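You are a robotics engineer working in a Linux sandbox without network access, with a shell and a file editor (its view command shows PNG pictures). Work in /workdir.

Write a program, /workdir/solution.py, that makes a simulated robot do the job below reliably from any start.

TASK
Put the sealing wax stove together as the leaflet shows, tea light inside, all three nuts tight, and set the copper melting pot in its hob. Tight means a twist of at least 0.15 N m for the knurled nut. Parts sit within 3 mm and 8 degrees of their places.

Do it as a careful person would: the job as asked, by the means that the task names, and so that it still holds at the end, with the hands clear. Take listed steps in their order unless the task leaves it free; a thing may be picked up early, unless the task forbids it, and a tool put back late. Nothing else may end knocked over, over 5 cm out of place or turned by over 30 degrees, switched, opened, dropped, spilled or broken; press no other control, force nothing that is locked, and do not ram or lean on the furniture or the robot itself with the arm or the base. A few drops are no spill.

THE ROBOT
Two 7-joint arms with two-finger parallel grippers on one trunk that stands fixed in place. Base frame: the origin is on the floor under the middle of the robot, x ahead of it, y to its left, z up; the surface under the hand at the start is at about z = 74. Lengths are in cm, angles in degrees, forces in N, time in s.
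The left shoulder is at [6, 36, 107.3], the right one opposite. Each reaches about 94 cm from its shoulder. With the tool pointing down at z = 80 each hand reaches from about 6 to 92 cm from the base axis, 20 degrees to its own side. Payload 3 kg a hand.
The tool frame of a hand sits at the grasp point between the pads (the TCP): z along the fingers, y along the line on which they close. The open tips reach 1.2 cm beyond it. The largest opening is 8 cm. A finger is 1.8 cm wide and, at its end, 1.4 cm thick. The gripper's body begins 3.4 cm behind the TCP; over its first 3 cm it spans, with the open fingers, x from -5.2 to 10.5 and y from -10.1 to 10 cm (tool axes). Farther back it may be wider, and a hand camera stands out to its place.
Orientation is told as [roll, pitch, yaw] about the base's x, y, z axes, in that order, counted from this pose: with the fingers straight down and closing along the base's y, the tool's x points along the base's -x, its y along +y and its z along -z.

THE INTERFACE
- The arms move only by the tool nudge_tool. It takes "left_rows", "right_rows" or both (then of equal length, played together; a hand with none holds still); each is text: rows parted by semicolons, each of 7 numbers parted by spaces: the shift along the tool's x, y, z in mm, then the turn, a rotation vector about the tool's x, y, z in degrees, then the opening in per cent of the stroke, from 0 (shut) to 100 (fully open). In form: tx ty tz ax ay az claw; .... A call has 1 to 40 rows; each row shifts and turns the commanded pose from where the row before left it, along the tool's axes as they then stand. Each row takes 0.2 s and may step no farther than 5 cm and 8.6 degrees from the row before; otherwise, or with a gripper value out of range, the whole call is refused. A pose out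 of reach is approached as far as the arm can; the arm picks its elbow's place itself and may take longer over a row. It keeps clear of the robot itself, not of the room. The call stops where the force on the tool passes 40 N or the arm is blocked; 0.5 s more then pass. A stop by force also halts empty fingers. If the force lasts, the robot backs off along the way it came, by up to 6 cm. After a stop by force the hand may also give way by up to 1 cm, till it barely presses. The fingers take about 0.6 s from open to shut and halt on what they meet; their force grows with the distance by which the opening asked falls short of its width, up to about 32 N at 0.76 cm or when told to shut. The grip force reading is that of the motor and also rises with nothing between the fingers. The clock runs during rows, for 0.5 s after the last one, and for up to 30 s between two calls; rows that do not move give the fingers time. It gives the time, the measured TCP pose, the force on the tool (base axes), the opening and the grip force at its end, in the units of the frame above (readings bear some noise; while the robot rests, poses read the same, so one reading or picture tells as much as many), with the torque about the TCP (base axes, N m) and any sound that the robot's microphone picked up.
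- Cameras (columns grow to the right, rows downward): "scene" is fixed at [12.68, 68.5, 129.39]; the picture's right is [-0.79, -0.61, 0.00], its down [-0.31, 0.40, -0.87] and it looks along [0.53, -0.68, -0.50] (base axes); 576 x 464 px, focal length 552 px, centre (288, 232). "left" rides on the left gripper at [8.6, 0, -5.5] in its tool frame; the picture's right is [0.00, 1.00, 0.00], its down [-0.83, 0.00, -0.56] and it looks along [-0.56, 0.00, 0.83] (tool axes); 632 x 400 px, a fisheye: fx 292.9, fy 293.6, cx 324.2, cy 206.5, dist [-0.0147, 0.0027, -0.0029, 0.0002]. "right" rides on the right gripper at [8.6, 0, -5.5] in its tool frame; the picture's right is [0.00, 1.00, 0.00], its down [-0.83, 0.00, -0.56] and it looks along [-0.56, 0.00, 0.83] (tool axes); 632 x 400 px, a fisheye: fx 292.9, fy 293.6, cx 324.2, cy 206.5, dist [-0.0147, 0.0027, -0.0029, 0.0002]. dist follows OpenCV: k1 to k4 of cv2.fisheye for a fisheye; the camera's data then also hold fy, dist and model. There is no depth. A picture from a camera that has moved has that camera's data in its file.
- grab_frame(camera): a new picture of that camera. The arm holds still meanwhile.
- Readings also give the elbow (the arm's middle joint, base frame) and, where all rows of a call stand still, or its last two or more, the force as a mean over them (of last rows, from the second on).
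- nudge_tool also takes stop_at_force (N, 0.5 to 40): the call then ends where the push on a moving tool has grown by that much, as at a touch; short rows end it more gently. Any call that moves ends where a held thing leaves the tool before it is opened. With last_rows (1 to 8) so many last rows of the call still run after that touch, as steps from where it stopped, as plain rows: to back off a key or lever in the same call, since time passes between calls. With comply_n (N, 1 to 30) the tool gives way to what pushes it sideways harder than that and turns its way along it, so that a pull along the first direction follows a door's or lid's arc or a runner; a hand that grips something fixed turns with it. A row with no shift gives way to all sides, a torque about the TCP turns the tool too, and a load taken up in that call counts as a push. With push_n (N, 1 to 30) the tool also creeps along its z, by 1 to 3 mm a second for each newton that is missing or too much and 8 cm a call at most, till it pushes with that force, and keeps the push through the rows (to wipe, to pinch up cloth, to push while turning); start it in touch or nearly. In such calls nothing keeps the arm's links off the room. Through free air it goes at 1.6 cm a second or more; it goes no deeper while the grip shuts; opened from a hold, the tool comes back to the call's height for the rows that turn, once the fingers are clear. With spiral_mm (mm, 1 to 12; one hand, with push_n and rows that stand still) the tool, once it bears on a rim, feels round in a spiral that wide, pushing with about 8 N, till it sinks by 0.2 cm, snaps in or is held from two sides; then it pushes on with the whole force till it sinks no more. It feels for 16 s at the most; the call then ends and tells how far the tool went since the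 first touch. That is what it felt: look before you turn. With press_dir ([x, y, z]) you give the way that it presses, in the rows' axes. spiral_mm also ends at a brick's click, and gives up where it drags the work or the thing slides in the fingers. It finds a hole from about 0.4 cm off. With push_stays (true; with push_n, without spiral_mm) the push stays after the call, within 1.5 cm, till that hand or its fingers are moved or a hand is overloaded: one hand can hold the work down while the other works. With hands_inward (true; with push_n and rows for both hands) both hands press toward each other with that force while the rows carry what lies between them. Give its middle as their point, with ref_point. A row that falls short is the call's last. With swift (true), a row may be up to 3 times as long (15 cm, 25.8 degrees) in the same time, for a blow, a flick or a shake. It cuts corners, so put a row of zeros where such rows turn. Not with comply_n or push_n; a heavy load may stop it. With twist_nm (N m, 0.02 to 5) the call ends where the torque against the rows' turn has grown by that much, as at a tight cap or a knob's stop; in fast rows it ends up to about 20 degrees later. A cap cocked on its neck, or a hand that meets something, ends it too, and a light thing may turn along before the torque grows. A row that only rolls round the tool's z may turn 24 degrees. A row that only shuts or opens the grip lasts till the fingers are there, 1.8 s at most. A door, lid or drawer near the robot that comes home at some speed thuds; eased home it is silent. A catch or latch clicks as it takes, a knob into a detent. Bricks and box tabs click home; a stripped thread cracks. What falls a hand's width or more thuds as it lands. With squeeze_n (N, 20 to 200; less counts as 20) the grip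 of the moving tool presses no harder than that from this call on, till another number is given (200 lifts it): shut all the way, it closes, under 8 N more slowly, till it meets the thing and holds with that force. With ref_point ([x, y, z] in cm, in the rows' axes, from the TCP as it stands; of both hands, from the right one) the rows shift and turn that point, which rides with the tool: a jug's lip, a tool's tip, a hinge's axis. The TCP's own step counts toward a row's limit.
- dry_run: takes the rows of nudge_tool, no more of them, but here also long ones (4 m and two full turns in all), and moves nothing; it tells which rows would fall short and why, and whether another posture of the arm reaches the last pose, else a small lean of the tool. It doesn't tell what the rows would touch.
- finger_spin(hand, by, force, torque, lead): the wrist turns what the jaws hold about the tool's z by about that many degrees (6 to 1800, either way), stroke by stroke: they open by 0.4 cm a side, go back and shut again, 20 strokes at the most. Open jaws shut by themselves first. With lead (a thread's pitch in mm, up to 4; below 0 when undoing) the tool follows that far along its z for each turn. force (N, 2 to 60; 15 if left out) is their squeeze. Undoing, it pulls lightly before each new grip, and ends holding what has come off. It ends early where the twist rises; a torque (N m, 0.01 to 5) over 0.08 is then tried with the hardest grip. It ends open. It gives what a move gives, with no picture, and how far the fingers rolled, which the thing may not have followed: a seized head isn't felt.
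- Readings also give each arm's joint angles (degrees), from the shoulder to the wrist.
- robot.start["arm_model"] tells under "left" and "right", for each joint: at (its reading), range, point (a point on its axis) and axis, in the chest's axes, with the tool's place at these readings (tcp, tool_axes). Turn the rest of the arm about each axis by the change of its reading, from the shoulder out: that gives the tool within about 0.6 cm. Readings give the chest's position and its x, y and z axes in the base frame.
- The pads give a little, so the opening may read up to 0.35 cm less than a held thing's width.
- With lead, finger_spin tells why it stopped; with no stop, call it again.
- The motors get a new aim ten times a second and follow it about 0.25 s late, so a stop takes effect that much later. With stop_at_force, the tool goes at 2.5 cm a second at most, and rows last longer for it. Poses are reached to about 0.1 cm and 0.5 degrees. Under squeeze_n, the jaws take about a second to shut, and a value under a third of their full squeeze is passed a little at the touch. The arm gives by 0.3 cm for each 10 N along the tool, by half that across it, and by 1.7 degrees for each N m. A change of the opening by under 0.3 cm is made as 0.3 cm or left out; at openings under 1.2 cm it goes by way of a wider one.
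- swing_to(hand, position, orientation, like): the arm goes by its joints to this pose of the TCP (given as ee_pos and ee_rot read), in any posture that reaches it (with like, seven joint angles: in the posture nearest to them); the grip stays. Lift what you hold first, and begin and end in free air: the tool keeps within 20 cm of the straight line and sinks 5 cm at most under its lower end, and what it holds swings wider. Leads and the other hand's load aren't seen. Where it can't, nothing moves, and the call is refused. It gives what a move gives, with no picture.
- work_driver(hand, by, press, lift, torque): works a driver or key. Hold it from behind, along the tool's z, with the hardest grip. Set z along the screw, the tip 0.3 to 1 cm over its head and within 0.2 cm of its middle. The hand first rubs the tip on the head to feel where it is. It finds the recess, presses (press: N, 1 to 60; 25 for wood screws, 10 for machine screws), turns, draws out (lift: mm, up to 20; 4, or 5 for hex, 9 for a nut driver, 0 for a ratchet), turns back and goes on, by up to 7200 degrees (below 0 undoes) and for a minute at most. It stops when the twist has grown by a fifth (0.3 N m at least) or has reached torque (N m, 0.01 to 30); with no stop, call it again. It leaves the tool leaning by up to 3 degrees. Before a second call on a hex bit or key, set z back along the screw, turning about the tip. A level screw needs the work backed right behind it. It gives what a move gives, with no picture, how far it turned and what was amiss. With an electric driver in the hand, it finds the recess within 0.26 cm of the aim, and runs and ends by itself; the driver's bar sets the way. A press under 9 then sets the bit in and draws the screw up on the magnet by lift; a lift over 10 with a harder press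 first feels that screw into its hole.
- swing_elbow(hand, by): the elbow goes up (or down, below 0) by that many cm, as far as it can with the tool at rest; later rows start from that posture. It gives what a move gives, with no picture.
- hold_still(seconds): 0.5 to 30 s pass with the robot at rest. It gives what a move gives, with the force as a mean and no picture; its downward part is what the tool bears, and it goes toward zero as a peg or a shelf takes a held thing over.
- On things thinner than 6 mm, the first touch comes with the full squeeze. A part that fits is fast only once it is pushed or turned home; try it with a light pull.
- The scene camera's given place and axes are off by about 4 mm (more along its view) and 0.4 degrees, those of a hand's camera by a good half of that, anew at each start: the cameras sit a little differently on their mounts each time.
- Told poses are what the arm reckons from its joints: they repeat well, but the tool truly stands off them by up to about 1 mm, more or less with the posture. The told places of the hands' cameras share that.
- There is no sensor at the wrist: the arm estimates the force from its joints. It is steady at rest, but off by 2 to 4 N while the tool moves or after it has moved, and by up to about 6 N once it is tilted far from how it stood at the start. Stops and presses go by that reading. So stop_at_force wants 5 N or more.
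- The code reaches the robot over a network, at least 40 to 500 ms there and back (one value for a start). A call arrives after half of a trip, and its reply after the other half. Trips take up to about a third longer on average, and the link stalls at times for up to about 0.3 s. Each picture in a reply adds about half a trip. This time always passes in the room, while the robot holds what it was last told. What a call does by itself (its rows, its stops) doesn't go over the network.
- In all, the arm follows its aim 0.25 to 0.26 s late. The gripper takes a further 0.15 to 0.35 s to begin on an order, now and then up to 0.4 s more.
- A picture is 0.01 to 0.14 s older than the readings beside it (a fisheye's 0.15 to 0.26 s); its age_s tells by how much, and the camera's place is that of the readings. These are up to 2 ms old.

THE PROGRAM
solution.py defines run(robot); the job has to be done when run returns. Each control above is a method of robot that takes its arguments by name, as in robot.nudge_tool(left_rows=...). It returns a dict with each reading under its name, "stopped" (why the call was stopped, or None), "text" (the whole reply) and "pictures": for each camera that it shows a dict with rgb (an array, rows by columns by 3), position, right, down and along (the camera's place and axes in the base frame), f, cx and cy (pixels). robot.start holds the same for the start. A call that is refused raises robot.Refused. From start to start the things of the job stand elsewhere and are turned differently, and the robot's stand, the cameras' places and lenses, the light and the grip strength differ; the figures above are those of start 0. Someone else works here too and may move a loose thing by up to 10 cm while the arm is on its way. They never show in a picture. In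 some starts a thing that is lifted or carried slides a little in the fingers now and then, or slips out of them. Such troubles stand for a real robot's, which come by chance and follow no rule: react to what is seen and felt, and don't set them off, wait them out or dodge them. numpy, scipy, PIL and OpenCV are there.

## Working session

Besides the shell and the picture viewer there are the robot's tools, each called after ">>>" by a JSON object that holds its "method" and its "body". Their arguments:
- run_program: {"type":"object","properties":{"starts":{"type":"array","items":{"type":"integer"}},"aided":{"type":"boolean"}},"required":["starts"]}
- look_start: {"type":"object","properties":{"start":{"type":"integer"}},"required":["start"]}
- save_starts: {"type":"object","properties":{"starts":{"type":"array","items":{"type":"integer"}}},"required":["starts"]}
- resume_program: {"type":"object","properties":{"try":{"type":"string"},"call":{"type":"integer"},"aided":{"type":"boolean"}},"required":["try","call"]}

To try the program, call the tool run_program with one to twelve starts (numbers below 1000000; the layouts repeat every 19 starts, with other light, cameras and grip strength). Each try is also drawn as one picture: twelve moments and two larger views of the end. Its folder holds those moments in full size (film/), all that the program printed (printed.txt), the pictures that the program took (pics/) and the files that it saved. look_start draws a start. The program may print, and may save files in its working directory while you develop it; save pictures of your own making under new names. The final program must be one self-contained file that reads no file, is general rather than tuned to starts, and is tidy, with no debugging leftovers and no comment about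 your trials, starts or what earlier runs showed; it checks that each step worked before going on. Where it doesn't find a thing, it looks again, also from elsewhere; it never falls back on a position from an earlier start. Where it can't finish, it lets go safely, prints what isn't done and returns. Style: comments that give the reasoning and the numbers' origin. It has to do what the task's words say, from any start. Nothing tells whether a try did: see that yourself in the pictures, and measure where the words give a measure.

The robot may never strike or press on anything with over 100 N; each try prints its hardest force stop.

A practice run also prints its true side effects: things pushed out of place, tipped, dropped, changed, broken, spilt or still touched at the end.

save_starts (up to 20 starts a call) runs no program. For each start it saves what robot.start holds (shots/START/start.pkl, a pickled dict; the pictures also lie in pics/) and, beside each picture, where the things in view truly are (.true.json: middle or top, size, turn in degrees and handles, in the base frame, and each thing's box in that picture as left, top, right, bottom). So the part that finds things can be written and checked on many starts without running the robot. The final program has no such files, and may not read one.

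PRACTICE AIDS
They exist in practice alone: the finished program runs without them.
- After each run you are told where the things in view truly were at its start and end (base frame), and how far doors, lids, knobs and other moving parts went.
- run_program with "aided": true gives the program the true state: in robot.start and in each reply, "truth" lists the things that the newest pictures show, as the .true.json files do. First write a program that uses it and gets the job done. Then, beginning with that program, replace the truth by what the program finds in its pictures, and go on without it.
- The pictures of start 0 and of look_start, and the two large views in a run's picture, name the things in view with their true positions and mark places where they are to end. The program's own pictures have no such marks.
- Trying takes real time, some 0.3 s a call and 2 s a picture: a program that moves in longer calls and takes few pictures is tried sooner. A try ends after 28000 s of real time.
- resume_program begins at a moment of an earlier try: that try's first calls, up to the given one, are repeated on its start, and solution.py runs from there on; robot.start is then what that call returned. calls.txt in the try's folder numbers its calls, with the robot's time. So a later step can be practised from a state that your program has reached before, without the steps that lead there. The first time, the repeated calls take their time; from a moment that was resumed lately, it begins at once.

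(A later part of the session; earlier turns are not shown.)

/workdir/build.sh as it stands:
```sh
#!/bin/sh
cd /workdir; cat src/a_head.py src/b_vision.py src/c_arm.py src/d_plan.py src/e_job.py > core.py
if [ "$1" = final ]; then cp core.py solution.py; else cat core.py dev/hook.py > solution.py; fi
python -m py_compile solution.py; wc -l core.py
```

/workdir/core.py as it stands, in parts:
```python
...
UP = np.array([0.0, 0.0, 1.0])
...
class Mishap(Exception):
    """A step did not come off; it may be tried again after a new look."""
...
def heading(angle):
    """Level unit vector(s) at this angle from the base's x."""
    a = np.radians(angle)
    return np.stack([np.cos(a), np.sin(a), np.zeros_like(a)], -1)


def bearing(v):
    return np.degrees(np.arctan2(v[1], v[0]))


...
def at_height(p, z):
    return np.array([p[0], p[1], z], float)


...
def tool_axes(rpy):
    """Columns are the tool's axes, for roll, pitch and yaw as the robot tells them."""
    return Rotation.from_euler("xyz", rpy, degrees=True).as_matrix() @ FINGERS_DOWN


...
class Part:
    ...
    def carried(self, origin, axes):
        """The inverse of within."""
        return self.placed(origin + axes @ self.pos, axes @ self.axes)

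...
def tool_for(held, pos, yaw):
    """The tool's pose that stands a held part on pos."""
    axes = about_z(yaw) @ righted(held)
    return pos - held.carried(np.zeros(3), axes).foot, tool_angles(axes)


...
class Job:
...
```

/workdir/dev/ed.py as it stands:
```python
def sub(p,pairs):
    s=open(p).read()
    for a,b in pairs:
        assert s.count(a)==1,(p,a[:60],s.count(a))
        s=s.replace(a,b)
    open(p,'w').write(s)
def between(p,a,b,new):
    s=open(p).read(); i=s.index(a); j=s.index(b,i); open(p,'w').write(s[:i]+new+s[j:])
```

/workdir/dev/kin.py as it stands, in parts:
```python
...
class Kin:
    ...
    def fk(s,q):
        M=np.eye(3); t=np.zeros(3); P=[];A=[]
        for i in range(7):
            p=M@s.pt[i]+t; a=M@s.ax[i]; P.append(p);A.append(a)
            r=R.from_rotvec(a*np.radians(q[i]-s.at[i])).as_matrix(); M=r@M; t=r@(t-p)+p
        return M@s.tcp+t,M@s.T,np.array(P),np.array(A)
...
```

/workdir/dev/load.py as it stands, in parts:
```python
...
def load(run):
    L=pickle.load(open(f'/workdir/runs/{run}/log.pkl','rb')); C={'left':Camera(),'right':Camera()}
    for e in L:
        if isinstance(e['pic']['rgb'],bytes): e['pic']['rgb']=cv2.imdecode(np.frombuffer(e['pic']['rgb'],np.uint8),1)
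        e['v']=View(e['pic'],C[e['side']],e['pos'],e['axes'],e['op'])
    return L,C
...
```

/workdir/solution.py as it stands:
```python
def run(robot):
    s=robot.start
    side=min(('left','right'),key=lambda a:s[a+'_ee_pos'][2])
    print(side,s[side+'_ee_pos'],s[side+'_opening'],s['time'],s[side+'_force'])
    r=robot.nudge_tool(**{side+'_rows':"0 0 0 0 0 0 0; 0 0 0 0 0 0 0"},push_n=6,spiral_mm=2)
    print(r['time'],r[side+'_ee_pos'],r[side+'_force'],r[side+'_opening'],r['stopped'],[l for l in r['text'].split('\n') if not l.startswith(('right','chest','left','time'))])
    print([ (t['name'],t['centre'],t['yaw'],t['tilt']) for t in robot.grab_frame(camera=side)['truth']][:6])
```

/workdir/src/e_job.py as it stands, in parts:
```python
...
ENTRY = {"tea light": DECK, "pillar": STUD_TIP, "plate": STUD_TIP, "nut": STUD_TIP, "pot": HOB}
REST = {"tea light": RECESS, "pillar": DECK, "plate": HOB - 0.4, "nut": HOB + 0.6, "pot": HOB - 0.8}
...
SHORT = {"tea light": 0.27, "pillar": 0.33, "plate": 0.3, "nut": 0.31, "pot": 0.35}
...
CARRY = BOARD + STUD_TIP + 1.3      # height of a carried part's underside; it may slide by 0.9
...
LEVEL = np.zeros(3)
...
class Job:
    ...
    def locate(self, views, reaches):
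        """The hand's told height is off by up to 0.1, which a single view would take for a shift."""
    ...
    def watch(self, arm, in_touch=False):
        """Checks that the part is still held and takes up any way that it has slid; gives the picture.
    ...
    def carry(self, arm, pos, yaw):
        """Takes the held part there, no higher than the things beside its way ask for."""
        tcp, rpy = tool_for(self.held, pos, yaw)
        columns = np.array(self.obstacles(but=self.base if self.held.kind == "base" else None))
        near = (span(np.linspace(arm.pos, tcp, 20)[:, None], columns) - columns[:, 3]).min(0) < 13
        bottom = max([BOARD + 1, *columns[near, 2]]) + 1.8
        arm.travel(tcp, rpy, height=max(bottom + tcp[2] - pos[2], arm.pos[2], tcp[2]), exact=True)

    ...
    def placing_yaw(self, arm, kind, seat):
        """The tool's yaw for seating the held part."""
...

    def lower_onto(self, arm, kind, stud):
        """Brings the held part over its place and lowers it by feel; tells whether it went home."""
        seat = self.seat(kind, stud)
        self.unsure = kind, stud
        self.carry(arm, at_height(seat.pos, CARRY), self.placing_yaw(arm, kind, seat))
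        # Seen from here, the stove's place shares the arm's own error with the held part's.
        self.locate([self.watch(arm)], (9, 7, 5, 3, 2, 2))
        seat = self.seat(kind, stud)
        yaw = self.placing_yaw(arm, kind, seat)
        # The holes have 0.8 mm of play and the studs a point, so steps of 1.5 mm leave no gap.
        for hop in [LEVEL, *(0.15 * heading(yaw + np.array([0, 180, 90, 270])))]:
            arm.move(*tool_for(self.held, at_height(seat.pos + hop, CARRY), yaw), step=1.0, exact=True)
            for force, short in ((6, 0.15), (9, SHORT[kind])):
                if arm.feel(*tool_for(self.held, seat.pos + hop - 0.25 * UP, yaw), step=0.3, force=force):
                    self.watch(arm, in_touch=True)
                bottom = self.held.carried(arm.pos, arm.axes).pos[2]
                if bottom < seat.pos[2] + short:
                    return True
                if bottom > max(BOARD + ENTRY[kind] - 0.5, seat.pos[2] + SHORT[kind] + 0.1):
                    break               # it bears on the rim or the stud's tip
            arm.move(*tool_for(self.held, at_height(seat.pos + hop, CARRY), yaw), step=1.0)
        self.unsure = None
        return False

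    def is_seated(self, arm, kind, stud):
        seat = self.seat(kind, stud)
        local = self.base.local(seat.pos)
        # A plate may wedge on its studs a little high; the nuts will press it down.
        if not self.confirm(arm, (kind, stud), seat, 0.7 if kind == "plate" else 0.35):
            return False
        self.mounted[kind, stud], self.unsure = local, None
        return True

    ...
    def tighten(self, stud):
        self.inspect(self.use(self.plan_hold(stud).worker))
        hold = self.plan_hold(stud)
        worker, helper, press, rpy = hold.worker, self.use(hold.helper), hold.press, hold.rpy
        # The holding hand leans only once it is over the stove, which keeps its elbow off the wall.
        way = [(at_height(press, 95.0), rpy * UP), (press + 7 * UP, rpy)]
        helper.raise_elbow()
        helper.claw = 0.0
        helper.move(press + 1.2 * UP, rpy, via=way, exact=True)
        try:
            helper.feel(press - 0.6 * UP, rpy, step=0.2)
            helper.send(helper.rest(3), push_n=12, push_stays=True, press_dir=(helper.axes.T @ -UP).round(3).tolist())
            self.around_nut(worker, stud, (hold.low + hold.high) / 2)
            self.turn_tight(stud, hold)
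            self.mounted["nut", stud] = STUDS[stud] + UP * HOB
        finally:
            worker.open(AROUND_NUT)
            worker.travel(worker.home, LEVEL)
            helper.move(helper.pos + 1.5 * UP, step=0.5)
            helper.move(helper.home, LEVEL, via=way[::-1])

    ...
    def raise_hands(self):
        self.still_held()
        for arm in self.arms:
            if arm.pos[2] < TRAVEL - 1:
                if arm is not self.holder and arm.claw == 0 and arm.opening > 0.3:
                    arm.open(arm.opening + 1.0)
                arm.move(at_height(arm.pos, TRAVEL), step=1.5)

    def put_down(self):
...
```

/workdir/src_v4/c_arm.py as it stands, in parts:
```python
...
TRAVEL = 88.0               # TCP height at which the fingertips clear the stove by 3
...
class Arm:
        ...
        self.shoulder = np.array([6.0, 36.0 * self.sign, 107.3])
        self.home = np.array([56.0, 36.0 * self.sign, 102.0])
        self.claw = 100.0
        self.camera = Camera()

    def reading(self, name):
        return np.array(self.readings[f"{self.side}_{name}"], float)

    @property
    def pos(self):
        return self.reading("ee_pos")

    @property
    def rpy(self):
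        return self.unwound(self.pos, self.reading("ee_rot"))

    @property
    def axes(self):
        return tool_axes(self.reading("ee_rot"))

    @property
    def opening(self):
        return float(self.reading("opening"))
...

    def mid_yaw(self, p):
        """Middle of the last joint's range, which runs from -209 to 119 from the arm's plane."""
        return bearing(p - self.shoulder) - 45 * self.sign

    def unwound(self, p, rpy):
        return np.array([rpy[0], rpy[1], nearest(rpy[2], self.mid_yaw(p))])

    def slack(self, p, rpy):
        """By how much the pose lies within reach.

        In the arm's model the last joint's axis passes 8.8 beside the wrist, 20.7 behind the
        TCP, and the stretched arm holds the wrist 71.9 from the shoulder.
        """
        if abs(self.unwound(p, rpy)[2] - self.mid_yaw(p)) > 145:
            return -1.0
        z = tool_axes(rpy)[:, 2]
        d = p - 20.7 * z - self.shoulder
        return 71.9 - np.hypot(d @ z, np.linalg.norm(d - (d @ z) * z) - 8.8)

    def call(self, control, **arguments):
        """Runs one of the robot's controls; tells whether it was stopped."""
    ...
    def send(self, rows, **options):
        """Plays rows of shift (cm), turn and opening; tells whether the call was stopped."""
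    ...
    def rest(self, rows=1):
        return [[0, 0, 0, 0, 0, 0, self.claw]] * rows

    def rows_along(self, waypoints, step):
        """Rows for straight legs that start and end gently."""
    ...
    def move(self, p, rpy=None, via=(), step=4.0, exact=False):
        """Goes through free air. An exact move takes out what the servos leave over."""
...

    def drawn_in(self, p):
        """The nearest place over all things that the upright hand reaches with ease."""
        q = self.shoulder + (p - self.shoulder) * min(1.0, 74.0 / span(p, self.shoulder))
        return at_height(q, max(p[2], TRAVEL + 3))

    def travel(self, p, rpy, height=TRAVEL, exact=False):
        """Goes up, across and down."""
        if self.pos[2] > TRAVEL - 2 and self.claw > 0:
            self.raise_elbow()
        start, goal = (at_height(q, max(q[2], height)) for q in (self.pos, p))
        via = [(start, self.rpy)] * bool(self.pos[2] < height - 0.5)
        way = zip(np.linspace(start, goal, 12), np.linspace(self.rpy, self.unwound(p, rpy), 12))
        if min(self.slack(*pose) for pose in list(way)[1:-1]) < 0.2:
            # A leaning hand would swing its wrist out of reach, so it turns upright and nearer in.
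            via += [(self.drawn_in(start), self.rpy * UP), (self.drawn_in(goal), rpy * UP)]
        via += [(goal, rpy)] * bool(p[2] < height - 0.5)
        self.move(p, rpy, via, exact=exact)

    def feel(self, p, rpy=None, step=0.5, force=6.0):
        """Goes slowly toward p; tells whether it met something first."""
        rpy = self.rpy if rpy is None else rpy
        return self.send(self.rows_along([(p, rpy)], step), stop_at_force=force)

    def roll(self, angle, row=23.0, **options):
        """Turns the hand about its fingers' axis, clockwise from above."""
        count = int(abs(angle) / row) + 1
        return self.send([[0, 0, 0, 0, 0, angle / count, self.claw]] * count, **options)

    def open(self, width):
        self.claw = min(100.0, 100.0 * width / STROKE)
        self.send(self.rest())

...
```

```bash
cd /workdir && cp -r src src_v5 && cat > dev/e41.py <<'E'
import sys; sys.path.insert(0,'dev')
from ed import *
between('src/e_job.py','''    def lower_onto(self, arm, kind, stud):''','''    def is_seated(''','''    def sink(self, arm, kind, place, yaw):
        """Lowers the held part to this place by feel; tells whether it went home."""
        def height():
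            self.watch(arm, in_touch=True)
            return self.held.carried(arm.pos, arm.axes).pos[2] - place[2]

        def push(force):
            arm.feel(*tool_for(self.held, place - 0.25 * UP, yaw), step=0.3, force=force)
            return height()

        high = push(6)
        if high > max(ENTRY[kind] - REST[kind] - 0.5, SHORT[kind] + 0.1):
            return False                # it bears on the rim or the stud's tip
        if high > 0.15:
            high = push(9)
        if high > SHORT[kind] and kind in ("pillar", "plate"):
            # A stud has a step 1.1 under its tip, on which the hole's edge may catch.
            arm.press(6, spiral_mm=2)
            high = height()
        return high < SHORT[kind]

    def lower_onto(self, arm, kind, stud):
        """Brings the held part over its place and feels for the way in; tells whether it went home."""
        seat = self.seat(kind, stud)
        self.unsure = kind, stud
        self.carry(arm, at_height(seat.pos, CARRY), self.placing_yaw(arm, kind, seat))
        # Seen from here, the stove's place shares the arm's own error with the held part's.
        self.locate([self.watch(arm)], (9, 7, 5, 3, 2, 2))
        seat = self.seat(kind, stud)
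        yaw = self.placing_yaw(arm, kind, seat)
        # The holes have 0.8 mm of play and the studs a point, so steps of 1.5 mm leave no gap.
        for hop in [LEVEL, *(0.15 * heading(yaw + np.array([0, 180, 90, 270])))]:
            arm.move(*tool_for(self.held, at_height(seat.pos + hop, CARRY), yaw), step=1.0, exact=True)
            if self.sink(arm, kind, seat.pos + hop, yaw):
                return True
            arm.move(*tool_for(self.held, at_height(seat.pos + hop, CARRY), yaw), step=1.0)
        self.unsure = None
        return False

''')
sub('src/e_job.py',[
('''            helper.send(helper.rest(3), push_n=12, push_stays=True, press_dir=(helper.axes.T @ -UP).round(3).tolist())
''','''            helper.press(12, push_stays=True)
'''),
('''            if arm.pos[2] < TRAVEL - 1:
                if arm is not self.holder and arm.claw == 0 and arm.opening > 0.3:
                    arm.open(arm.opening + 1.0)
                arm.move(at_height(arm.pos, TRAVEL), step=1.5)
''','''            low = arm.pos[2] < TRAVEL - 1
            if low and arm is not self.holder and arm.claw == 0 and arm.opening > 0.3:
                arm.open(arm.opening + 1.0)
            if arm.turned_over:
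                arm.swing_back()
            elif low:
                arm.move(at_height(arm.pos, TRAVEL), step=1.5)
''')])
sub('src/c_arm.py',[
('''    def mid_yaw(self, p):''','''    @property
    def turned_over(self):
        """Whether the wrist's first two joints are near their ends, which lie at 164 and -33."""
        twist, bend = self.reading("joint angles")[4:6]
        return abs(twist) > 140 or bend < -20

    def mid_yaw(self, p):'''),
('''        TCP, and the stretched arm holds the wrist 71.9 from the shoulder.
        """
        if abs(self.unwound(p, rpy)[2] - self.mid_yaw(p)) > 145:
            return -1.0
        z = tool_axes(rpy)[:, 2]
''','''        TCP, and the stretched arm holds the wrist 71.9 from the shoulder. Fingers that point over
        35 degrees straight away from the shoulder would turn the wrist over.
        """
        z, away = tool_axes(rpy)[:, 2], heading(bearing(p - self.shoulder))
        overturns = z @ away > max(np.sin(np.radians(35)), 1.5 * abs(np.cross(z, away)[2]))
        if overturns or abs(self.unwound(p, rpy)[2] - self.mid_yaw(p)) > 145:
            return -1.0
'''),
('''    def drawn_in(self, p):''','''    def swing_back(self):
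        """Goes by the joints into the posture of the start. The swing may dip by 5, so the hand rises first."""
        for _ in range(5):
            if self.pos[2] < TRAVEL + 6:
                self.send(self.rows_along([(at_height(self.pos, TRAVEL + 12), self.rpy)], 2.0))
        if self.pos[2] < TRAVEL + 4:
            raise Mishap("the hand cannot rise")
        p, rpy, joints = (list(self.robot.start[f"{self.side}_{name}"]) for name in ("ee_pos", "ee_rot", "joint angles"))
        self.call(self.robot.swing_to, hand=self.side, position=p, orientation=rpy, like=joints)

    def drawn_in(self, p):'''),
('''    def roll(self, angle, row=23.0, **options):
        """Turns the hand about its fingers' axis, clockwise from above."""
        count = int(abs(angle) / row) + 1
        return self.send([[0, 0, 0, 0, 0, angle / count, self.claw]] * count, **options)
''','''    def press(self, force, **options):
        """Presses straight down, however the hand leans."""
        self.send(self.rest(3), push_n=force, press_dir=(self.axes.T @ -UP).round(3).tolist(), **options)

    def roll(self, angle):
        """Turns the hand about its fingers' axis, clockwise from above; a row may roll 24 degrees."""
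        count = int(abs(angle) / 23) + 1
        return self.send([[0, 0, 0, 0, 0, angle / count, self.claw]] * count)
''')])
E
python dev/e41.py && grep -n "roll(" src/*.py; ./build.sh; awk 'length>120{print FILENAME": "FNR}' src/*.py; cat dev/t6.py; cat dev/mess.py | head -60
```

```text
src/c_arm.py:187:    def roll(self, angle):
src/e_job.py:507:            arm.roll(arm.rpy[2] - start)
src/e_job.py:513:        if arm.roll(start - end):
1526 core.py
src/c_arm.py: 157
exec(open('dev/load.py').read()); exec(open('core.py').read())
import json
class Fake:
    def __init__(s,n): s.start=pickle.load(open(f'shots/{n}/start.pkl','rb'))
for n in range(19):
    T=json.load(open(f'shots/{n}/pics/000_scene.true.json')); T=T if isinstance(T,list) else T['things']
    J=Job(Fake(n)); bd=[t for t in T if 'work board' in t['name']]; pl=[t for t in T if 'hob' in t['name']][0]
    J.board=Board.__new__(Board); J.board.axes=about_z(pl['yaw']+90); J.board.centre=at_height(pl['centre']-J.board.axes@[-6,18,0],0)
    for t in T:
        k=KIND.get(t['name'])
        if k=='base': J.base=Part(k,at_height(t['centre'],BOARD),rotation([0,np.radians(t['tilt']),0])@about_z(t['yaw']+90))
        elif k: J.loose.append(lying(k,np.array(t['centre']),t['tilt'],180)); J.loose[-1].axes=J.loose[-1].axes@(about_z(t['yaw']+90) if k=='plate' else np.eye(3))
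    t0=time.time(); J.site=J.choose_site(); o=[]
    best=lambda p:min(J.arms,key=lambda a:span(p,a.shoulder))
    for p in [p for p in J.loose if span(p.middle,J.site)-p.radius<8.5-1.5*(p.kind=='plate')]:
        g=J.choose_grasp(best(p.pos),p,ANY_PITCH); sp=J.free_spots(best(p.pos),p); o.append('clear %s %s'%(p.kind,g and g.rpy[1:].round())); p.pos=sp[0]; p.axes=np.eye(3)
    if span(J.site,J.base.pos)>.5:
        g=J.choose_grasp(best(J.base.pos),J.base,(0,-8,-16,-24)); o.append('BASE %s'%(g and g.rpy[1:].round())); J.base=Part('base',J.site,J.base.axes)
    for k in COUNT:
        for st,p in enumerate(sorted([p for p in J.loose if p.kind==k],key=lambda p:span(p.pos,J.base.pos))):
            g=J.choose_grasp(best(p.pos),p,GRIPS[k].pitches) if p.tilt<8 else None
            if g is None: g=J.choose_grasp(best(p.pos),p,ANY_PITCH); o.append('shift %s t%d %s %d'%(k,p.tilt,g and g.rpy[1:].round(),len(J.free_spots(best(p.pos),p))))
            elif g.rpy[1] and k!='tea light': o.append('%s p%d'%(k,g.rpy[1]))
            J.loose.remove(p); J.mounted[k,st]=J.base.local(J.seat(k,st).pos)
        if k=='nut':
            for st in range(3):
                J.mounted['nut',st]=STUDS[st]+UP*HOB
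            for st in range(3):
                try: h=J.plan_hold(st); o.append('%s%d'%(h.worker.side[0],h.high-h.low)+'/%d/%d'%(h.rpy[2]-180,h.rpy[1]))
                except Mishap: o.append('NOHOLD')
    print(n,J.site[:2],' | '.join(o),'%.0fs'%(time.time()-t0))

# ======== development only: lays parts down badly on purpose, to practise standing them up
def _flip(p,z):
    c=p.point(UP*z); ax=p.axes@np.diag([1,-1,-1]); return p.placed(c-ax@(UP*z),ax)
def _mess(job,kind,goes):
    part=min([p for p in job.loose if p.kind==kind],key=lambda p:span(p.pos,np.array([62,0,0.])))
    w=Job.watch
    try:
      for go in range(goes):
        arm=job.best_arm(part.middle); job.examine(arm,part); sp=job.free_spots(arm,part)
        Job.watch=lambda s,a:None
        if kind=='pillar':
            g=job.choose_grasp(arm,part,(0,-8,-16)); job.pick(arm,part,g)
            true=job.held; c=true.point(UP*3.5); ax=rotation([0,np.radians(-35),0])@true.axes
            if upright_pitch(true.placed(c,ax))[0]<0: ax=rotation([0,np.radians(35),0])@true.axes
            job.held=true.placed(c-ax@(UP*3.5),ax); ob=np.array(job.obstacles())
            job.stand(arm,[s for s in sp if (span(ob,s)-ob[:,3]).min()>5 and job.board.inset(s)>4])
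        elif kind=='plate': (job.pick(arm,part,job.choose_grasp(arm,part,(0,))),job.stand(arm,[job.board.point(*(np.array(RACK)+d))+0.75*UP for d in ((7.5,1),(0,6))]))
        else:
            z={'nut':0.9,'pot':1.5,'tea light':0.77}[kind]
            fake=_flip(part,z); job.loose.remove(part); g=job.choose_grasp(arm,fake,ANY_PITCH); job.loose.append(part)
            if g is None: raise Mishap('no mess grasp')
            job.pick(arm,part,g); job.held=_flip(job.held,z); job.stand(arm,sp)
        part=job.loose[-1]
    finally: Job.watch=w
def _run(robot):
    job=Job(robot); job.attempt('base',job.set_base)
    for kind,goes in _PLAN(robot):
        _p('#### mess',kind,goes,'call',robot.n)
        try: _mess(job,kind,goes)
        except Mishap as m: print('mess failed',kind,m)
        _p('#### mend',kind,'call',robot.n)
        try:
            job.raise_hands(); job.survey(); job.put_down()
            _p('truth',[(t['name'],t['centre'],t['tilt']) for t in _T[0] if t['name']==_K[kind]])
            for _ in range(3):
                if any(p.tilt>8 for p in job.loose): job.attempt('stand up',job.set_base,tries=2); job.survey()
            job.attempt('take',job.take,kind,tries=2); job.put_down()
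        except (GiveUp,Mishap) as m: print('mend failed',kind,m)
    job.use(None)
def _PLAN(robot): return [('pillar',1),('plate',1),('nut',2),('pillar',1)]
_cg=Job.choose_grasp;_ONCE=[1]
def _cgo(s,arm,part,pitches):
    if part.kind=='pillar' and part.tilt>45 and _ONCE[0]: _ONCE[0]=0; pitches=(0,8)
    return _cg(s,arm,part,pitches)
Job.choose_grasp=_cgo
```

```bash
cd /workdir && python - <<'E'
import sys; sys.path.insert(0,'dev')
from ed import *
sub('src/c_arm.py',[('''        p, rpy, joints = (list(self.robot.start[f"{self.side}_{name}"]) for name in ("ee_pos", "ee_rot", "joint angles"))
''','''        p, rpy, joints = (self.robot.start[f"{self.side}_{name}"] for name in ("ee_pos", "ee_rot", "joint angles"))
''')])
E
./build.sh; awk 'length>120{print FILENAME": "FNR}' src/*.py; python -c "
import pickle
for n in (0,3,7,12): S=pickle.load(open(f'shots/{n}/start.pkl','rb')); print([S[f'{s}_{k}'] for s in ('left','right') for k in ('ee_pos','ee_rot')],type(S['left_joint angles']))"
cat src_v5/[a-e]_*.py > /tmp/core_v5.py; sed "s#core.py#/tmp/core_v5.py#" dev/t6.py > /tmp/t6_old.py; (python /tmp/t6_old.py > /tmp/old.txt &) ; python dev/t6.py > /tmp/new.txt; sleep 5; cut -c1-220 /tmp/new.txt; diff <(sed 's/ [0-9]*s$//' /tmp/old.txt) <(sed 's/ [0-9]*s$//' /tmp/new.txt) | grep '^<' | cut -c1-220
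```

```text
1526 core.py
[[56.79, 20.64, 104.54], [0.0, 0.0, 0.1], [51.27, -14.51, 104.36], [0.0, 0.0, 0.0]] <class 'list'>
[[40.54, 6.48, 107.93], [0.0, 0.0, 0.0], [61.37, -33.16, 108.46], [0.0, 0.0, 0.0]] <class 'list'>
[[51.78, 27.18, 101.1], [0.0, 0.0, 0.1], [56.51, -23.79, 99.27], [0.0, 0.0, 0.1]] <class 'list'>
[[62.31, 28.41, 106.6], [0.0, 0.0, 0.1], [63.83, -25.13, 105.57], [0.0, 0.0, -0.1]] <class 'list'>
0 [70.93  0.23] BASE [  0. -23.] | shift tea light t25 [-24. 360.] 181 | nut p-16 | r70/60/-62 | r79/100/-62 | l80/-90/-62 3s
1 [66.5   1.46] clear nut [ 0 30] | BASE [-8. 41.] | l70/-80/-62 | r70/100/-62 | l80/-110/-62 3s
2 [65.5  5.6] pillar p-8 | nut p-8 | l80/-70/-62 | r80/110/-62 | l50/-100/-62 3s
3 [ 61.8 -11.6] BASE [ 0. 18.] | l80/-50/-62 | r70/90/-62 | l80/-100/-62 3s
4 [61.5 -6. ] BASE [ 0. 38.] | shift nut t49 [-24. 360.] 493 | l80/-90/-62 | r80/90/-62 | l50/-100/-62 3s
5 [71.  0.] BASE [ 0. -9.] | r59/100/-62 | l80/-100/-62 | r80/70/-62 2s
6 [63.5  8.4] r50/110/-62 | l80/-100/-62 | r80/90/-62 3s
7 [67.2  4. ] pillar p-8 | nut p-16 | r40/100/-62 | l79/-90/-62 | r80/100/-62 3s
8 [61.5 -1. ] BASE [ 0. 19.] | l70/-100/-62 | r70/90/-62 | r50/100/-62 2s
9 [67.18 -1.03] BASE [  0. -61.] | pillar p-8 | r70/60/-62 | r80/100/-62 | l80/-80/-62 3s
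10 [ 60.73 -14.34] BASE [ 0. 17.] | r70/100/-62 | l70/-110/-62 | r70/80/-62 3s
11 [62.2 -5.5] clear pillar [ 0 30] | BASE [ 0. 35.] | l50/-110/-62 | l80/-90/-62 | r79/90/-62 3s
12 [67.3  0. ] clear pillar [ 0 30] | BASE [  0. -35.] | shift nut t49 [-24. 360.] 299 | shift nut t49 [-24. 360.] 311 | l70/-100/-62 | r80/70/-62 | r70/110/-62 3s
13 [61.65 -0.02] BASE [ 0. 30.] | l69/-100/-62 | l70/-50/-62 | r70/100/-62 3s
14 [ 61.38 -12.22] BASE [ 0. 24.] | nut p-8 | l80/-50/-62 | r80/80/-62 | l79/-100/-62 3s
15 [61.46 -7.92] BASE [  0. -27.] | shift tea light t27 [-24. 360.] 131 | nut p-16 | l80/-100/-62 | r80/80/-62 | r50/90/-62 3s
16 [61.5 -1. ] BASE [ 0. 32.] | r80/100/-62 | l70/-100/-62 | l70/-50/-62 2s
17 [ 61.5 -10.5] clear nut [ 0 45] | BASE [ 0. 36.] | r80/60/-62 | l80/-110/-62 | l70/-80/-62 3s
18 [61.6 -8. ] BASE [ 0. 16.] | pillar p-8 | shift nut t34 [-24. 360.] 190 | r80/70/-62 | l60/-100/-52 | l70/-60/-62 2s
```

```bash
cd /workdir && ./build.sh && sed -i 's/if overturns or abs/if abs/' solution.py && cat >> solution.py <<'E'
_st=Job.steps
Job.steps=lambda s:_st(s)[:1]
E
```

```text
1526 core.py
```

>>> {"method": "run_program", "body": {"starts": [88], "aided": true}}

```text
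start 88: the program ran to its end; ended at 103 s after 66 calls; force stops 0; side effects: stove nut is still touched; picture: runs/048_start88/film.png
truly, at the start (base frame, cm): stove base middle [78.4, -0.4, 79.0], turned 5.0 degrees; tea light middle [67.5, -30.0, 75.7], turned 149.0 degrees; brass pillar middle [73.0, 33.4, 77.2], turned -171.0 degrees; brass pillar middle [69.1, -1.6, 77.2], turned -94.0 degrees; brass pillar middle [78.0, 20.0, 77.2], turned 119.0 degrees; hob plate middle [68.8, 20.5, 76.5], turned -90.0 degrees; copper melting pot middle [77.9, -32.3, 76.2], turned -2.0 degrees; knurled nut middle [81.3, 12.2, 75.6], turned -90.0 degrees; knurled nut middle [59.5, -24.3, 75.1], turned -106.0 degrees; knurled nut middle [59.5, -16.1, 75.1], turned 52.0 degrees; stove work board middle [74.8, 2.5, 75.1], turned -90.0 degrees
truly, at the end (base frame, cm): stove base middle [78.4, -0.4, 79.0], turned 5.0 degrees; tea light middle [67.5, -30.0, 75.7], turned 149.0 degrees; brass pillar middle [73.0, 33.4, 77.2], turned -171.0 degrees; brass pillar middle [69.1, -1.6, 77.2], turned -94.0 degrees; brass pillar middle [78.0, 20.0, 77.2], turned 119.0 degrees; hob plate middle [68.8, 20.5, 76.5], turned -90.0 degrees; copper melting pot middle [77.9, -32.3, 76.2], turned -2.0 degrees; knurled nut middle [81.3, 12.2, 75.6], turned -90.0 degrees; knurled nut middle [59.5, -24.6, 93.7], turned -107.0 degrees; knurled nut middle [59.5, -16.1, 75.1], turned 52.0 degrees; stove work board middle [74.8, 2.5, 75.1], turned -90.0 degrees
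base: the hand did not get to its place
base: the hand cannot rise
base: the hand cannot rise
base: the robot refused a move: it found no way there; nothing moved
base: the robot refused a move: it found no way there; nothing moved
base: the robot refused a move: it found no way there; nothing moved
taking the hands away: the robot refused a move: it found no way there; nothing moved
Not done: base
min right elbow y -36.2 at call 6; swings 3
```

```bash
cd /workdir && d=$(ls -d runs/* | tail -1); echo $d; cut -c1-200 $d/trace.txt; grep -n swing_to $d/calls.txt
```

```text
runs/048_start88
   0.0 == base call 0
  17.9   elbow left [34.79, 26.7, 119.52]
  30.7 calib [array([-0.07,  0.03, -0.23, -0.05, -0.08, -0.1 ]), array([-0.22,  0.25,  0.11, -0.18,  0.12,  0.24])] err [-0.09  0.08  0.05] tilt 0/0 dyaw -0.8
  30.7 survey pla(69,20|0.84) tea(67,-30|0.71) pot(78,-32|0.64) nut(60,-24|0.72 t57) pil(69,-2|0.65) nut(60,-16|0.73 t55) nut(81,12|0.60) pil(73,33|0.78) pil(78,20|0.68)
  30.7  site [67.25  0.12 74.9 ] base [78.32 -0.31 74.9 ]
  30.7   elbow right [34.3, -25.92, 120.1]
  59.2  examine right nut [ 59.97 -24.2   74.92] err [-0.1   0.13  0.23] tilt 54/49
  59.2  pick nut [ 58.83 -24.15  75.81] [  0.    48.   177.08]
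  79.6  picked, hover support 0.90
  81.7   elbow right [30.3, -22.7, 124.59]
  82.8   #43 ['right hand out of reach, approached as far as the arm can: row 2 (row 2: joint 5, 6 at its end (1 is at the shoulder); short by 0.4 cm and 4.0 degrees)']
  84.0   #44 ['right hand out of reach, approached as far as the arm can: row 1 (row 1: joint 5, 6 at its end (1 is at the shoulder); short by 0.3 cm and 3.0 degrees)']
  84.8   #45 ['right hand out of reach, approached as far as the arm can: row 1 (row 1: joint 5, 6 at its end (1 is at the shoulder); short by 0.3 cm and 3.0 degrees)']
  85.6 !! MISHAP in move the hand did not get to its place pic 12 call 45 [(array([ 56.03,  35.99, 102.04]), array([0.1, 0. , 0.1]), 8.0), (array([ 61.31, -24.07,  79.75]), array([ -0.2,  12.4, 177.2]
  85.6   #46 ['right hand out of reach, approached as far as the arm can: row 2 (row 2: joint 5, 6 at its end (1 is at the shoulder); short by 1.1 cm and 1.0 degrees)']
  86.6   #47 ['right hand out of reach, approached as far as the arm can: row 2 (row 2: joint 5, 6 at its end (1 is at the shoulder); short by 1.8 cm and 0.0 degrees)']
  87.7   #48 ['right hand out of reach, approached as far as the arm can: row 2 (row 2: joint 5, 6 at its end (1 is at the shoulder); short by 2.0 cm and 0.0 degrees)']
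  88.7   #49 ['right hand out of reach, approached as far as the arm can: row 2 (row 2: joint 5, 6 at its end (1 is at the shoulder); short by 1.9 cm and 0.0 degrees)']
  89.7   #50 ['right hand out of reach, approached as far as the arm can: row 2 (row 2: joint 5, 6 at its end (1 is at the shoulder); short by 2.1 cm and 1.0 degrees)']
  90.7 !! MISHAP in recover the hand cannot rise pic 12 call 50 [(array([ 56.04,  35.98, 102.04]), array([0.1, 0. , 0.1]), 8.0), (array([ 60.63, -24.22,  84.98]), array([ -1.1,  14.6, 177. ]), 2.36)]
  90.7   #51 ['right hand out of reach, approached as far as the arm can: row 2 (row 2: joint 5, 6 at its end (1 is at the shoulder); short by 2.0 cm and 0.0 degrees)']
  91.7   #52 ['right hand out of reach, approached as far as the arm can: row 2 (row 2: joint 5, 6 at its end (1 is at the shoulder); short by 1.9 cm and 0.0 degrees)']
  92.7   #53 ['right hand out of reach, approached as far as the arm can: row 2 (row 2: joint 5, 6 at its end (1 is at the shoulder); short by 2.0 cm and 1.0 degrees)']
  93.7   #54 ['right hand out of reach, approached as far as the arm can: row 2 (row 2: joint 5, 6 at its end (1 is at the shoulder); short by 1.9 cm and 1.0 degrees)']
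  94.8   #55 ['right hand out of reach, approached as far as the arm can: row 2 (row 2: joint 5, 6 at its end (1 is at the shoulder); short by 2.1 cm and 1.0 degrees)']
  95.8 !! MISHAP in recover the hand cannot rise pic 12 call 55 [(array([ 56.02,  35.99, 102.05]), array([0.1, 0. , 0.1]), 8.0), (array([ 60.1 , -24.38,  89.16]), array([ -1.7,  17.2, 177.2]), 2.36)]
  95.8   #56 ['right hand out of reach, approached as far as the arm can: row 2 (row 2: joint 5, 6 at its end (1 is at the shoulder); short by 1.9 cm and 1.0 degrees)']
  96.8   #57 ['right hand out of reach, approached as far as the arm can: row 2 (row 2: joint 5, 6 at its end (1 is at the shoulder); short by 1.8 cm and 1.0 degrees)']
  97.8   #58 ['right hand out of reach, approached as far as the arm can: row 2 (row 2: joint 5, 6 at its end (1 is at the shoulder); short by 2.0 cm and 1.0 degrees)']
  98.8   #59 ['right hand out of reach, approached as far as the arm can: row 2 (row 2: joint 5, 6 at its end (1 is at the shoulder); short by 1.8 cm and 1.0 degrees)']
  99.8   #60 ['right hand out of reach, approached as far as the arm can: row 2 (row 2: joint 5, 6 at its end (1 is at the shoulder); short by 2.1 cm and 1.0 degrees)']
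 100.8 !! MISHAP in recover the robot refused a move: it found no way there; nothing moved pic 12 call 60 [(array([ 56.04,  35.99, 102.04]), array([0.1, 0. , 0.1]), 8.0), (array([ 59.51, -24.54,  93.0
 100.8   #61 ['right hand out of reach, approached as far as the arm can: row 2 (row 2: joint 5, 6 at its end (1 is at the shoulder); short by 1.9 cm and 1.0 degrees)']
 101.9   #62 ['right hand out of reach, approached as far as the arm can: row 2 (row 2: joint 5, 6 at its end (1 is at the shoulder); short by 1.7 cm and 1.0 degrees)']
 102.9 !! MISHAP in recover the robot refused a move: it found no way there; nothing moved pic 12 call 62 [(array([ 56.02,  35.99, 102.05]), array([0.1, 0. , 0.1]), 8.0), (array([ 59.31, -24.6 ,  94.4
 102.9 !! MISHAP in recover the robot refused a move: it found no way there; nothing moved pic 12 call 62 [(array([ 56.02,  35.99, 102.05]), array([0.1, 0. , 0.1]), 8.0), (array([ 59.31, -24.6 ,  94.4
```

```bash
cd /workdir && cat > dev/t44.py <<'E'
exec(open('dev/kin.py').read())
E=pickle.load(open('runs/048_start88/arms.pkl','rb')); K=Kin('right')
print(E[0][3]['right_joint angles'],E[0][3]['right_ee_pos'])
for call in (45,62):
    q0=np.array([e for e in E if e[0]==call][0][3]['right_joint angles']); print(q0)
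    q1=np.array(E[0][3]['right_joint angles'])
    for s in np.linspace(0,1,9):
        x,T,P,A=K.fk(q0+s*(q1-q0)); print('  ',x,T[:,2]*10)
E
python dev/t44.py; cat > solution.py <<'E'
import numpy as np
def run(robot):
    s=robot.start; p=np.array(s['right_ee_pos']); print(p,s['right_ee_rot'],s['right_joint angles'])
    like=[0,0,0,125,0,50,0]
    for d in ([0,0,0],[0,0,8],[8,0,8],[-8,0,8],[10,10,10]):
      for rpy in ([0,0,0],[0,0,170],[0,0,90],[0,0,-60]):
        try:
            r=robot.swing_to(hand='right',position=(p+d).tolist(),orientation=rpy,like=like)
            print('OK',d,rpy,r['time'],r['right_ee_pos'],r['right_ee_rot'],r['right_joint angles'],r['stopped']); return
        except robot.Refused as e: print(d,rpy,str(e)[:100])
E
```

```text
[4.9, 3.6, -2.0, 122.4, 0.1, 54.0, 2.6] [60.83, -33.2, 101.72]
[  24.6   46.2  -16.9   91.4 -163.6  -32.6    3.8]
   [ 61.3 -24.1  79.8] [ 2.1 -0.1 -9.8]
   [ 65.7 -19.2  83.3] [ 4.2  1.5 -8.9]
   [ 70.8 -17.6  88.7] [ 6.2  1.6 -7.7]
   [ 75.  -19.6  94.4] [ 7.4  0.3 -6.8]
   [ 76.9 -24.1  99. ] [ 7.4 -1.5 -6.6]
   [ 76.  -29.4 101.6] [ 6.3 -3.  -7.2]
   [ 72.4 -33.5 102.3] [ 4.3 -3.4 -8.4]
   [ 67.  -35.  101.9] [ 2.  -2.4 -9.5]
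   [ 60.9 -33.2 101.7] [  0.  -0. -10.]
[  33.8   24.1  -26.4  105.2 -164.8  -32.4    2.6]
   [ 59.3 -24.6  94.4] [ 3.6  0.3 -9.3]
   [ 63.3 -19.8  96.4] [ 5.4  1.8 -8.2]
   [ 68.  -18.3 100.1] [ 7.   1.7 -6.9]
   [ 71.9 -20.3 103.9] [ 8.   0.4 -6. ]
   [ 74.  -24.7 106.4] [ 7.8 -1.5 -6. ]
   [ 73.6 -29.8 106.8] [ 6.6 -3.  -6.9]
   [ 70.8 -33.8 105.5] [ 4.6 -3.4 -8.2]
   [ 66.1 -35.1 103.3] [ 2.2 -2.4 -9.5]
   [ 60.9 -33.2 101.7] [  0.  -0. -10.]
```

>>> {"method": "resume_program", "body": {"try": "048_start88", "call": 45}}

```text
start 88: the program ran to its end; ended at 88 s after 20 calls; force stops 0; side effects: stove nut is still touched; picture: runs/049_start88/film.png
truly, at the start (base frame, cm): stove base middle [78.4, -0.4, 79.0], turned 5.0 degrees; tea light middle [67.5, -30.0, 75.7], turned 149.0 degrees; brass pillar middle [73.0, 33.4, 77.2], turned -171.0 degrees; brass pillar middle [69.1, -1.6, 77.2], turned -94.0 degrees; brass pillar middle [78.0, 20.0, 77.2], turned 119.0 degrees; hob plate middle [68.8, 20.5, 76.5], turned -90.0 degrees; copper melting pot middle [77.9, -32.3, 76.2], turned -2.0 degrees; knurled nut middle [81.3, 12.2, 75.6], turned -90.0 degrees; knurled nut middle [59.5, -24.3, 75.1], turned -106.0 degrees; knurled nut middle [59.5, -16.1, 75.1], turned 52.0 degrees; stove work board middle [74.8, 2.5, 75.1], turned -90.0 degrees
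truly, at the end (base frame, cm): stove base middle [78.4, -0.4, 79.0], turned 5.0 degrees; tea light middle [67.5, -30.0, 75.7], turned 149.0 degrees; brass pillar middle [73.0, 33.4, 77.2], turned -171.0 degrees; brass pillar middle [69.1, -1.6, 77.2], turned -94.0 degrees; brass pillar middle [78.0, 20.0, 77.2], turned 119.0 degrees; hob plate middle [68.8, 20.5, 76.5], turned -90.0 degrees; copper melting pot middle [77.9, -32.3, 76.2], turned -2.0 degrees; knurled nut middle [81.3, 12.2, 75.6], turned -90.0 degrees; knurled nut middle [61.3, -24.1, 78.9], turned -108.0 degrees; knurled nut middle [59.5, -16.1, 75.1], turned 52.0 degrees; stove work board middle [74.8, 2.5, 75.1], turned -90.0 degrees
[ 61.27 -24.06  79.74] [-0.2, 12.4, 177.2] [24.6, 46.2, -16.9, 91.4, -163.6, -32.6, 3.8]
[0, 0, 0] [0, 0, 0] it found no way there; nothing moved
[0, 0, 0] [0, 0, 170] it found no way there; nothing moved
[0, 0, 0] [0, 0, 90] it found no way there; nothing moved
[0, 0, 0] [0, 0, -60] it found no way there; nothing moved
[0, 0, 8] [0, 0, 0] it found no way there; nothing moved
[0, 0, 8] [0, 0, 170] it found no way there; nothing moved
[0, 0, 8] [0, 0, 90] it found no way there; nothing moved
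[0, 0, 8] [0, 0, -60] it found no way there; nothing moved
[8, 0, 8] [0, 0, 0] it found no way there; nothing moved
[8, 0, 8] [0, 0, 170] it found no way there; nothing moved
[8, 0, 8] [0, 0, 90] it found no way there; nothing moved
[8, 0, 8] [0, 0, -60] it found no way there; nothing moved
[-8, 0, 8] [0, 0, 0] it found no way there; nothing moved
[-8, 0, 8] [0, 0, 170] it found no way there; nothing moved
[-8, 0, 8] [0, 0, 90] it found no way there; nothing moved
[-8, 0, 8] [0, 0, -60] it found no way there; nothing moved
[10, 10, 10] [0, 0, 0] it found no way there; nothing moved
[10, 10, 10] [0, 0, 170] it found no way there; nothing moved
[10, 10, 10] [0, 0, 90] it found no way there; nothing moved
[10, 10, 10] [0, 0, -60] it found no way there; nothing moved
```

```bash
cd /workdir && cat > solution.py <<'E'
import numpy as np
def run(robot):
    s=robot.start; p=np.array(s['right_ee_pos']); print(p,s['right_ee_rot'],s['right_joint angles'])
    like=[4.9, 3.6, -2.0, 122.4, 0.1, 54.0, 2.6]
    def show(r): print(r['time'],r['right_ee_pos'],r['right_ee_rot'],r['right_joint angles'],r['stopped'])
    def swing(p,rpy,**k):
        try:
            show(robot.swing_to(hand='right',position=p,orientation=rpy,**k)); return True
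        except robot.Refused as e: print(p,rpy,str(e)[:100])
    for k in range(5):
        show(robot.nudge_tool(right_rows="0 0 -15 0 8 0 0; 0 0 -15 0 0 0 0"))
        if swing([60.83, -33.2, 101.72],[0,0,0],like=like): return
        if swing([56, -20, 102],[0,0,0]): return
E
```

```text
(no output)
```

>>> {"method": "resume_program", "body": {"try": "048_start88", "call": 45}}

```text
start 88: the program ran to its end; ended at 96 s after 11 calls; force stops 0; side effects: stove nut is still touched; picture: runs/050_start88/film.png
truly, at the start (base frame, cm): stove base middle [78.4, -0.4, 79.0], turned 5.0 degrees; tea light middle [67.5, -30.0, 75.7], turned 149.0 degrees; brass pillar middle [73.0, 33.4, 77.2], turned -171.0 degrees; brass pillar middle [69.1, -1.6, 77.2], turned -94.0 degrees; brass pillar middle [78.0, 20.0, 77.2], turned 119.0 degrees; hob plate middle [68.8, 20.5, 76.5], turned -90.0 degrees; copper melting pot middle [77.9, -32.3, 76.2], turned -2.0 degrees; knurled nut middle [81.3, 12.2, 75.6], turned -90.0 degrees; knurled nut middle [59.5, -24.3, 75.1], turned -106.0 degrees; knurled nut middle [59.5, -16.1, 75.1], turned 52.0 degrees; stove work board middle [74.8, 2.5, 75.1], turned -90.0 degrees
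truly, at the end (base frame, cm): stove base middle [78.4, -0.4, 79.0], turned 5.0 degrees; tea light middle [67.5, -30.0, 75.7], turned 149.0 degrees; brass pillar middle [73.0, 33.4, 77.2], turned -171.0 degrees; brass pillar middle [69.1, -1.6, 77.2], turned -94.0 degrees; brass pillar middle [78.0, 20.0, 77.2], turned 119.0 degrees; hob plate middle [68.8, 20.5, 76.5], turned -90.0 degrees; copper melting pot middle [77.9, -32.3, 76.2], turned -2.0 degrees; knurled nut middle [81.3, 12.2, 75.6], turned -90.0 degrees; knurled nut middle [61.0, -33.2, 100.9], turned 75.0 degrees; knurled nut middle [59.5, -16.1, 75.1], turned 52.0 degrees
[ 61.27 -24.06  79.74] [-0.2, 12.4, 177.2] [24.6, 46.2, -16.9, 91.4, -163.6, -32.6, 3.8]
86.9 [60.41, -23.98, 82.6] [-0.3, 20.2, 177.2] [31.6, 38.0, -23.8, 102.9, -157.7, -23.4, -1.5] None
[60.83, -33.2, 101.72] [0, 0, 0] it found no way there; nothing moved
[56, -20, 102] [0, 0, 0] it found no way there; nothing moved
88.1 [59.22, -23.99, 85.33] [-0.3, 28.3, 177.2] [37.9, 29.6, -28.1, 113.4, -158.8, -13.6, -0.5] None
[60.83, -33.2, 101.72] [0, 0, 0] it found no way there; nothing moved
[56, -20, 102] [0, 0, 0] it found no way there; nothing moved
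89.3 [57.63, -23.88, 87.81] [-0.3, 36.3, 177.2] [47.6, 21.8, -36.8, 124.2, -152.1, -3.5, -7.8] None
[60.83, -33.2, 101.72] [0, 0, 0] it found no way there; nothing moved
[56, -20, 102] [0, 0, 0] it found no way there; nothing moved
90.5 [55.65, -23.82, 90.09] [-0.7, 44.1, 176.6] [53.5, 12.1, -41.4, 135.2, -145.2, 8.2, -17.4] None
95.9 [60.84, -33.12, 101.71] [-0.2, 0.1, 0.1] [10.9, 3.6, -7.9, 122.4, 0.4, 54.2, 2.6] None
```

```bash
cd /workdir && python - <<'E'
import sys; sys.path.insert(0,'dev')
from ed import *
between('src/c_arm.py','''    @property
    def turned_over(self):''','''    def mid_yaw(''','')
between('src/c_arm.py','''    def swing_back(self):''','''    def drawn_in(''','')
sub('src/c_arm.py',[
('''Fingers that point over
        35 degrees straight away from the shoulder would turn the wrist over.''','''Fingers that point over
        28 degrees straight away from the shoulder would bend the wrist back past its stop.'''),
('''        overturns = z @ away > max(np.sin(np.radians(35)), 1.5 * abs(np.cross(z, away)[2]))
        if overturns or abs(''','''        bent_back = z @ away > max(np.sin(np.radians(28)), 1.5 * abs(np.cross(z, away)[2]))
        if bent_back or abs('''),
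('''        way = zip(np.linspace(start, goal, 12), np.linspace(self.rpy, self.unwound(p, rpy), 12))
        if min(self.slack(*pose) for pose in list(way)[1:-1]) < 0.2:
            # A leaning hand would swing its wrist out of reach, so it turns upright and nearer in.
''','''        turns = np.linspace(self.rpy, self.unwound(p, rpy), 12)
        winds_up = np.abs(turns[:, 1]).max() > 27 and np.ptp(turns[:, 2]) > 20
        if winds_up or min(map(self.slack, np.linspace(start, goal, 12)[1:-1], turns[1:-1])) < 0.2:
            # A leaning hand would wind its wrist up or swing it out of reach, so it turns upright and nearer in.
''')])
sub('src/e_job.py',[('''            low = arm.pos[2] < TRAVEL - 1
            if low and arm is not self.holder and arm.claw == 0 and arm.opening > 0.3:
                arm.open(arm.opening + 1.0)
            if arm.turned_over:
                arm.swing_back()
            elif low:
                arm.move(at_height(arm.pos, TRAVEL), step=1.5)
''','''            if arm.pos[2] < TRAVEL - 1:
                if arm is not self.holder and arm.claw == 0 and arm.opening > 0.3:
                    arm.open(arm.opening + 1.0)
                arm.move(at_height(arm.pos, TRAVEL), step=1.5)
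''')])
E
./build.sh; awk 'length>120{print FILENAME": "FNR}' src/*.py; diff src_v5/c_arm.py src/c_arm.py; python dev/t6.py > /tmp/new.txt; diff <(sed 's/ [0-9]*s$//' /tmp/old.txt) <(sed 's/ [0-9]*s$//' /tmp/new.txt) | cut -c1-220; cat dev/sum.py
```

```text
1508 core.py
54c54,55
<         TCP, and the stretched arm holds the wrist 71.9 from the shoulder.
---
>         TCP, and the stretched arm holds the wrist 71.9 from the shoulder. Fingers that point over
>         28 degrees straight away from the shoulder would bend the wrist back past its stop.
56c57,59
<         if abs(self.unwound(p, rpy)[2] - self.mid_yaw(p)) > 145:
---
>         z, away = tool_axes(rpy)[:, 2], heading(bearing(p - self.shoulder))
>         bent_back = z @ away > max(np.sin(np.radians(28)), 1.5 * abs(np.cross(z, away)[2]))
>         if bent_back or abs(self.unwound(p, rpy)[2] - self.mid_yaw(p)) > 145:
58d60
<         z = tool_axes(rpy)[:, 2]
153,155c155,158
<         way = zip(np.linspace(start, goal, 12), np.linspace(self.rpy, self.unwound(p, rpy), 12))
<         if min(self.slack(*pose) for pose in list(way)[1:-1]) < 0.2:
<             # A leaning hand would swing its wrist out of reach, so it turns upright and nearer in.
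---
>         turns = np.linspace(self.rpy, self.unwound(p, rpy), 12)
>         winds_up = np.abs(turns[:, 1]).max() > 27 and np.ptp(turns[:, 2]) > 20
>         if winds_up or min(map(self.slack, np.linspace(start, goal, 12)[1:-1], turns[1:-1])) < 0.2:
>             # A leaning hand would wind its wrist up or swing it out of reach, so it turns upright and nearer in.
165,168c168,175
<     def roll(self, angle, row=23.0, **options):
<         """Turns the hand about its fingers' axis, clockwise from above."""
<         count = int(abs(angle) / row) + 1
<         return self.send([[0, 0, 0, 0, 0, angle / count, self.claw]] * count, **options)
---
>     def press(self, force, **options):
>         """Presses straight down, however the hand leans."""
>         self.send(self.rest(3), push_n=force, press_dir=(self.axes.T @ -UP).round(3).tolist(), **options)
> 
>     def roll(self, angle):
>         """Turns the hand about its fingers' axis, clockwise from above; a row may roll 24 degrees."""
>         count = int(abs(angle) / 23) + 1
>         return self.send([[0, 0, 0, 0, 0, angle / count, self.claw]] * count)
3c3
< 2 [65.5  5.6] pillar p-8 | nut p-8 | l80/-70/-62 | r80/110/-62 | l80/-120/-62
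---
> 2 [65.5  5.6] pillar p-8 | nut p-8 | l80/-70/-62 | r80/110/-62 | l50/-100/-62
5c5
< 4 [61.5 -6. ] BASE [ 0. 38.] | shift nut t49 [ 48. 180.] 493 | l80/-90/-62 | r80/90/-62 | l50/-100/-62
---
> 4 [61.5 -6. ] BASE [ 0. 38.] | shift nut t49 [-24. 360.] 493 | l80/-90/-62 | r80/90/-62 | l50/-100/-62
13c13
< 12 [67.3  0. ] clear pillar [ 0 30] | BASE [  0. -35.] | shift nut t49 [ 48. 180.] 299 | shift nut t49 [ 48. 180.] 311 | l70/-100/-62 | r80/70/-62 | r70/110/-62
---
> 12 [67.3  0. ] clear pillar [ 0 30] | BASE [  0. -35.] | shift nut t49 [-24. 360.] 299 | shift nut t49 [-24. 360.] 311 | l70/-100/-62 | r80/70/-62 | r70/110/-62
16c16
< 15 [61.46 -7.92] BASE [  0. -27.] | shift tea light t27 [-24. 360.] 131 | nut p-16 | l80/-100/-62 | r80/80/-62 | r80/120/-62
---
> 15 [61.46 -7.92] BASE [  0. -27.] | shift tea light t27 [-24. 360.] 131 | nut p-16 | l80/-100/-62 | r80/80/-62 | r50/90/-62
"""One line per traced run: final errors of the parts and what went wrong on the way."""
import sys,glob,re,pickle,numpy as np
for d in sorted(glob.glob(f'/workdir/runs/{sys.argv[1]}_*')):
    T=open(d+'/trace.txt').read().split('\n')
    step='';out=[];n=0;strokes=[];feels=0
    for l in T:
        if ' == ' in l:
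            if step.startswith('tight'): strokes.append(n)
            if feels>3 and step!='base': out.append(f'{step}: {feels} feels')
            step=l.split('== ')[1].split(' call')[0]; n=feels=0
        n+='stroke' in l; feels+=' feel ' in l
        if '!!' in l: out.append(f'{step}: '+l.split('MISHAP in ')[1].split(' pic')[0])
        if 'SLIDE' in l: out.append(f'{step}: '+l[l.index('SLIDE'):])
        if 'confirm' in l and ' False ' in l: out.append(l.strip())
        if re.search('thud|crack|click',l): out.append(l.strip())
    print(d.split('/')[-1],'strokes',strokes)
    for o in out: print('    ',o[:150])
```

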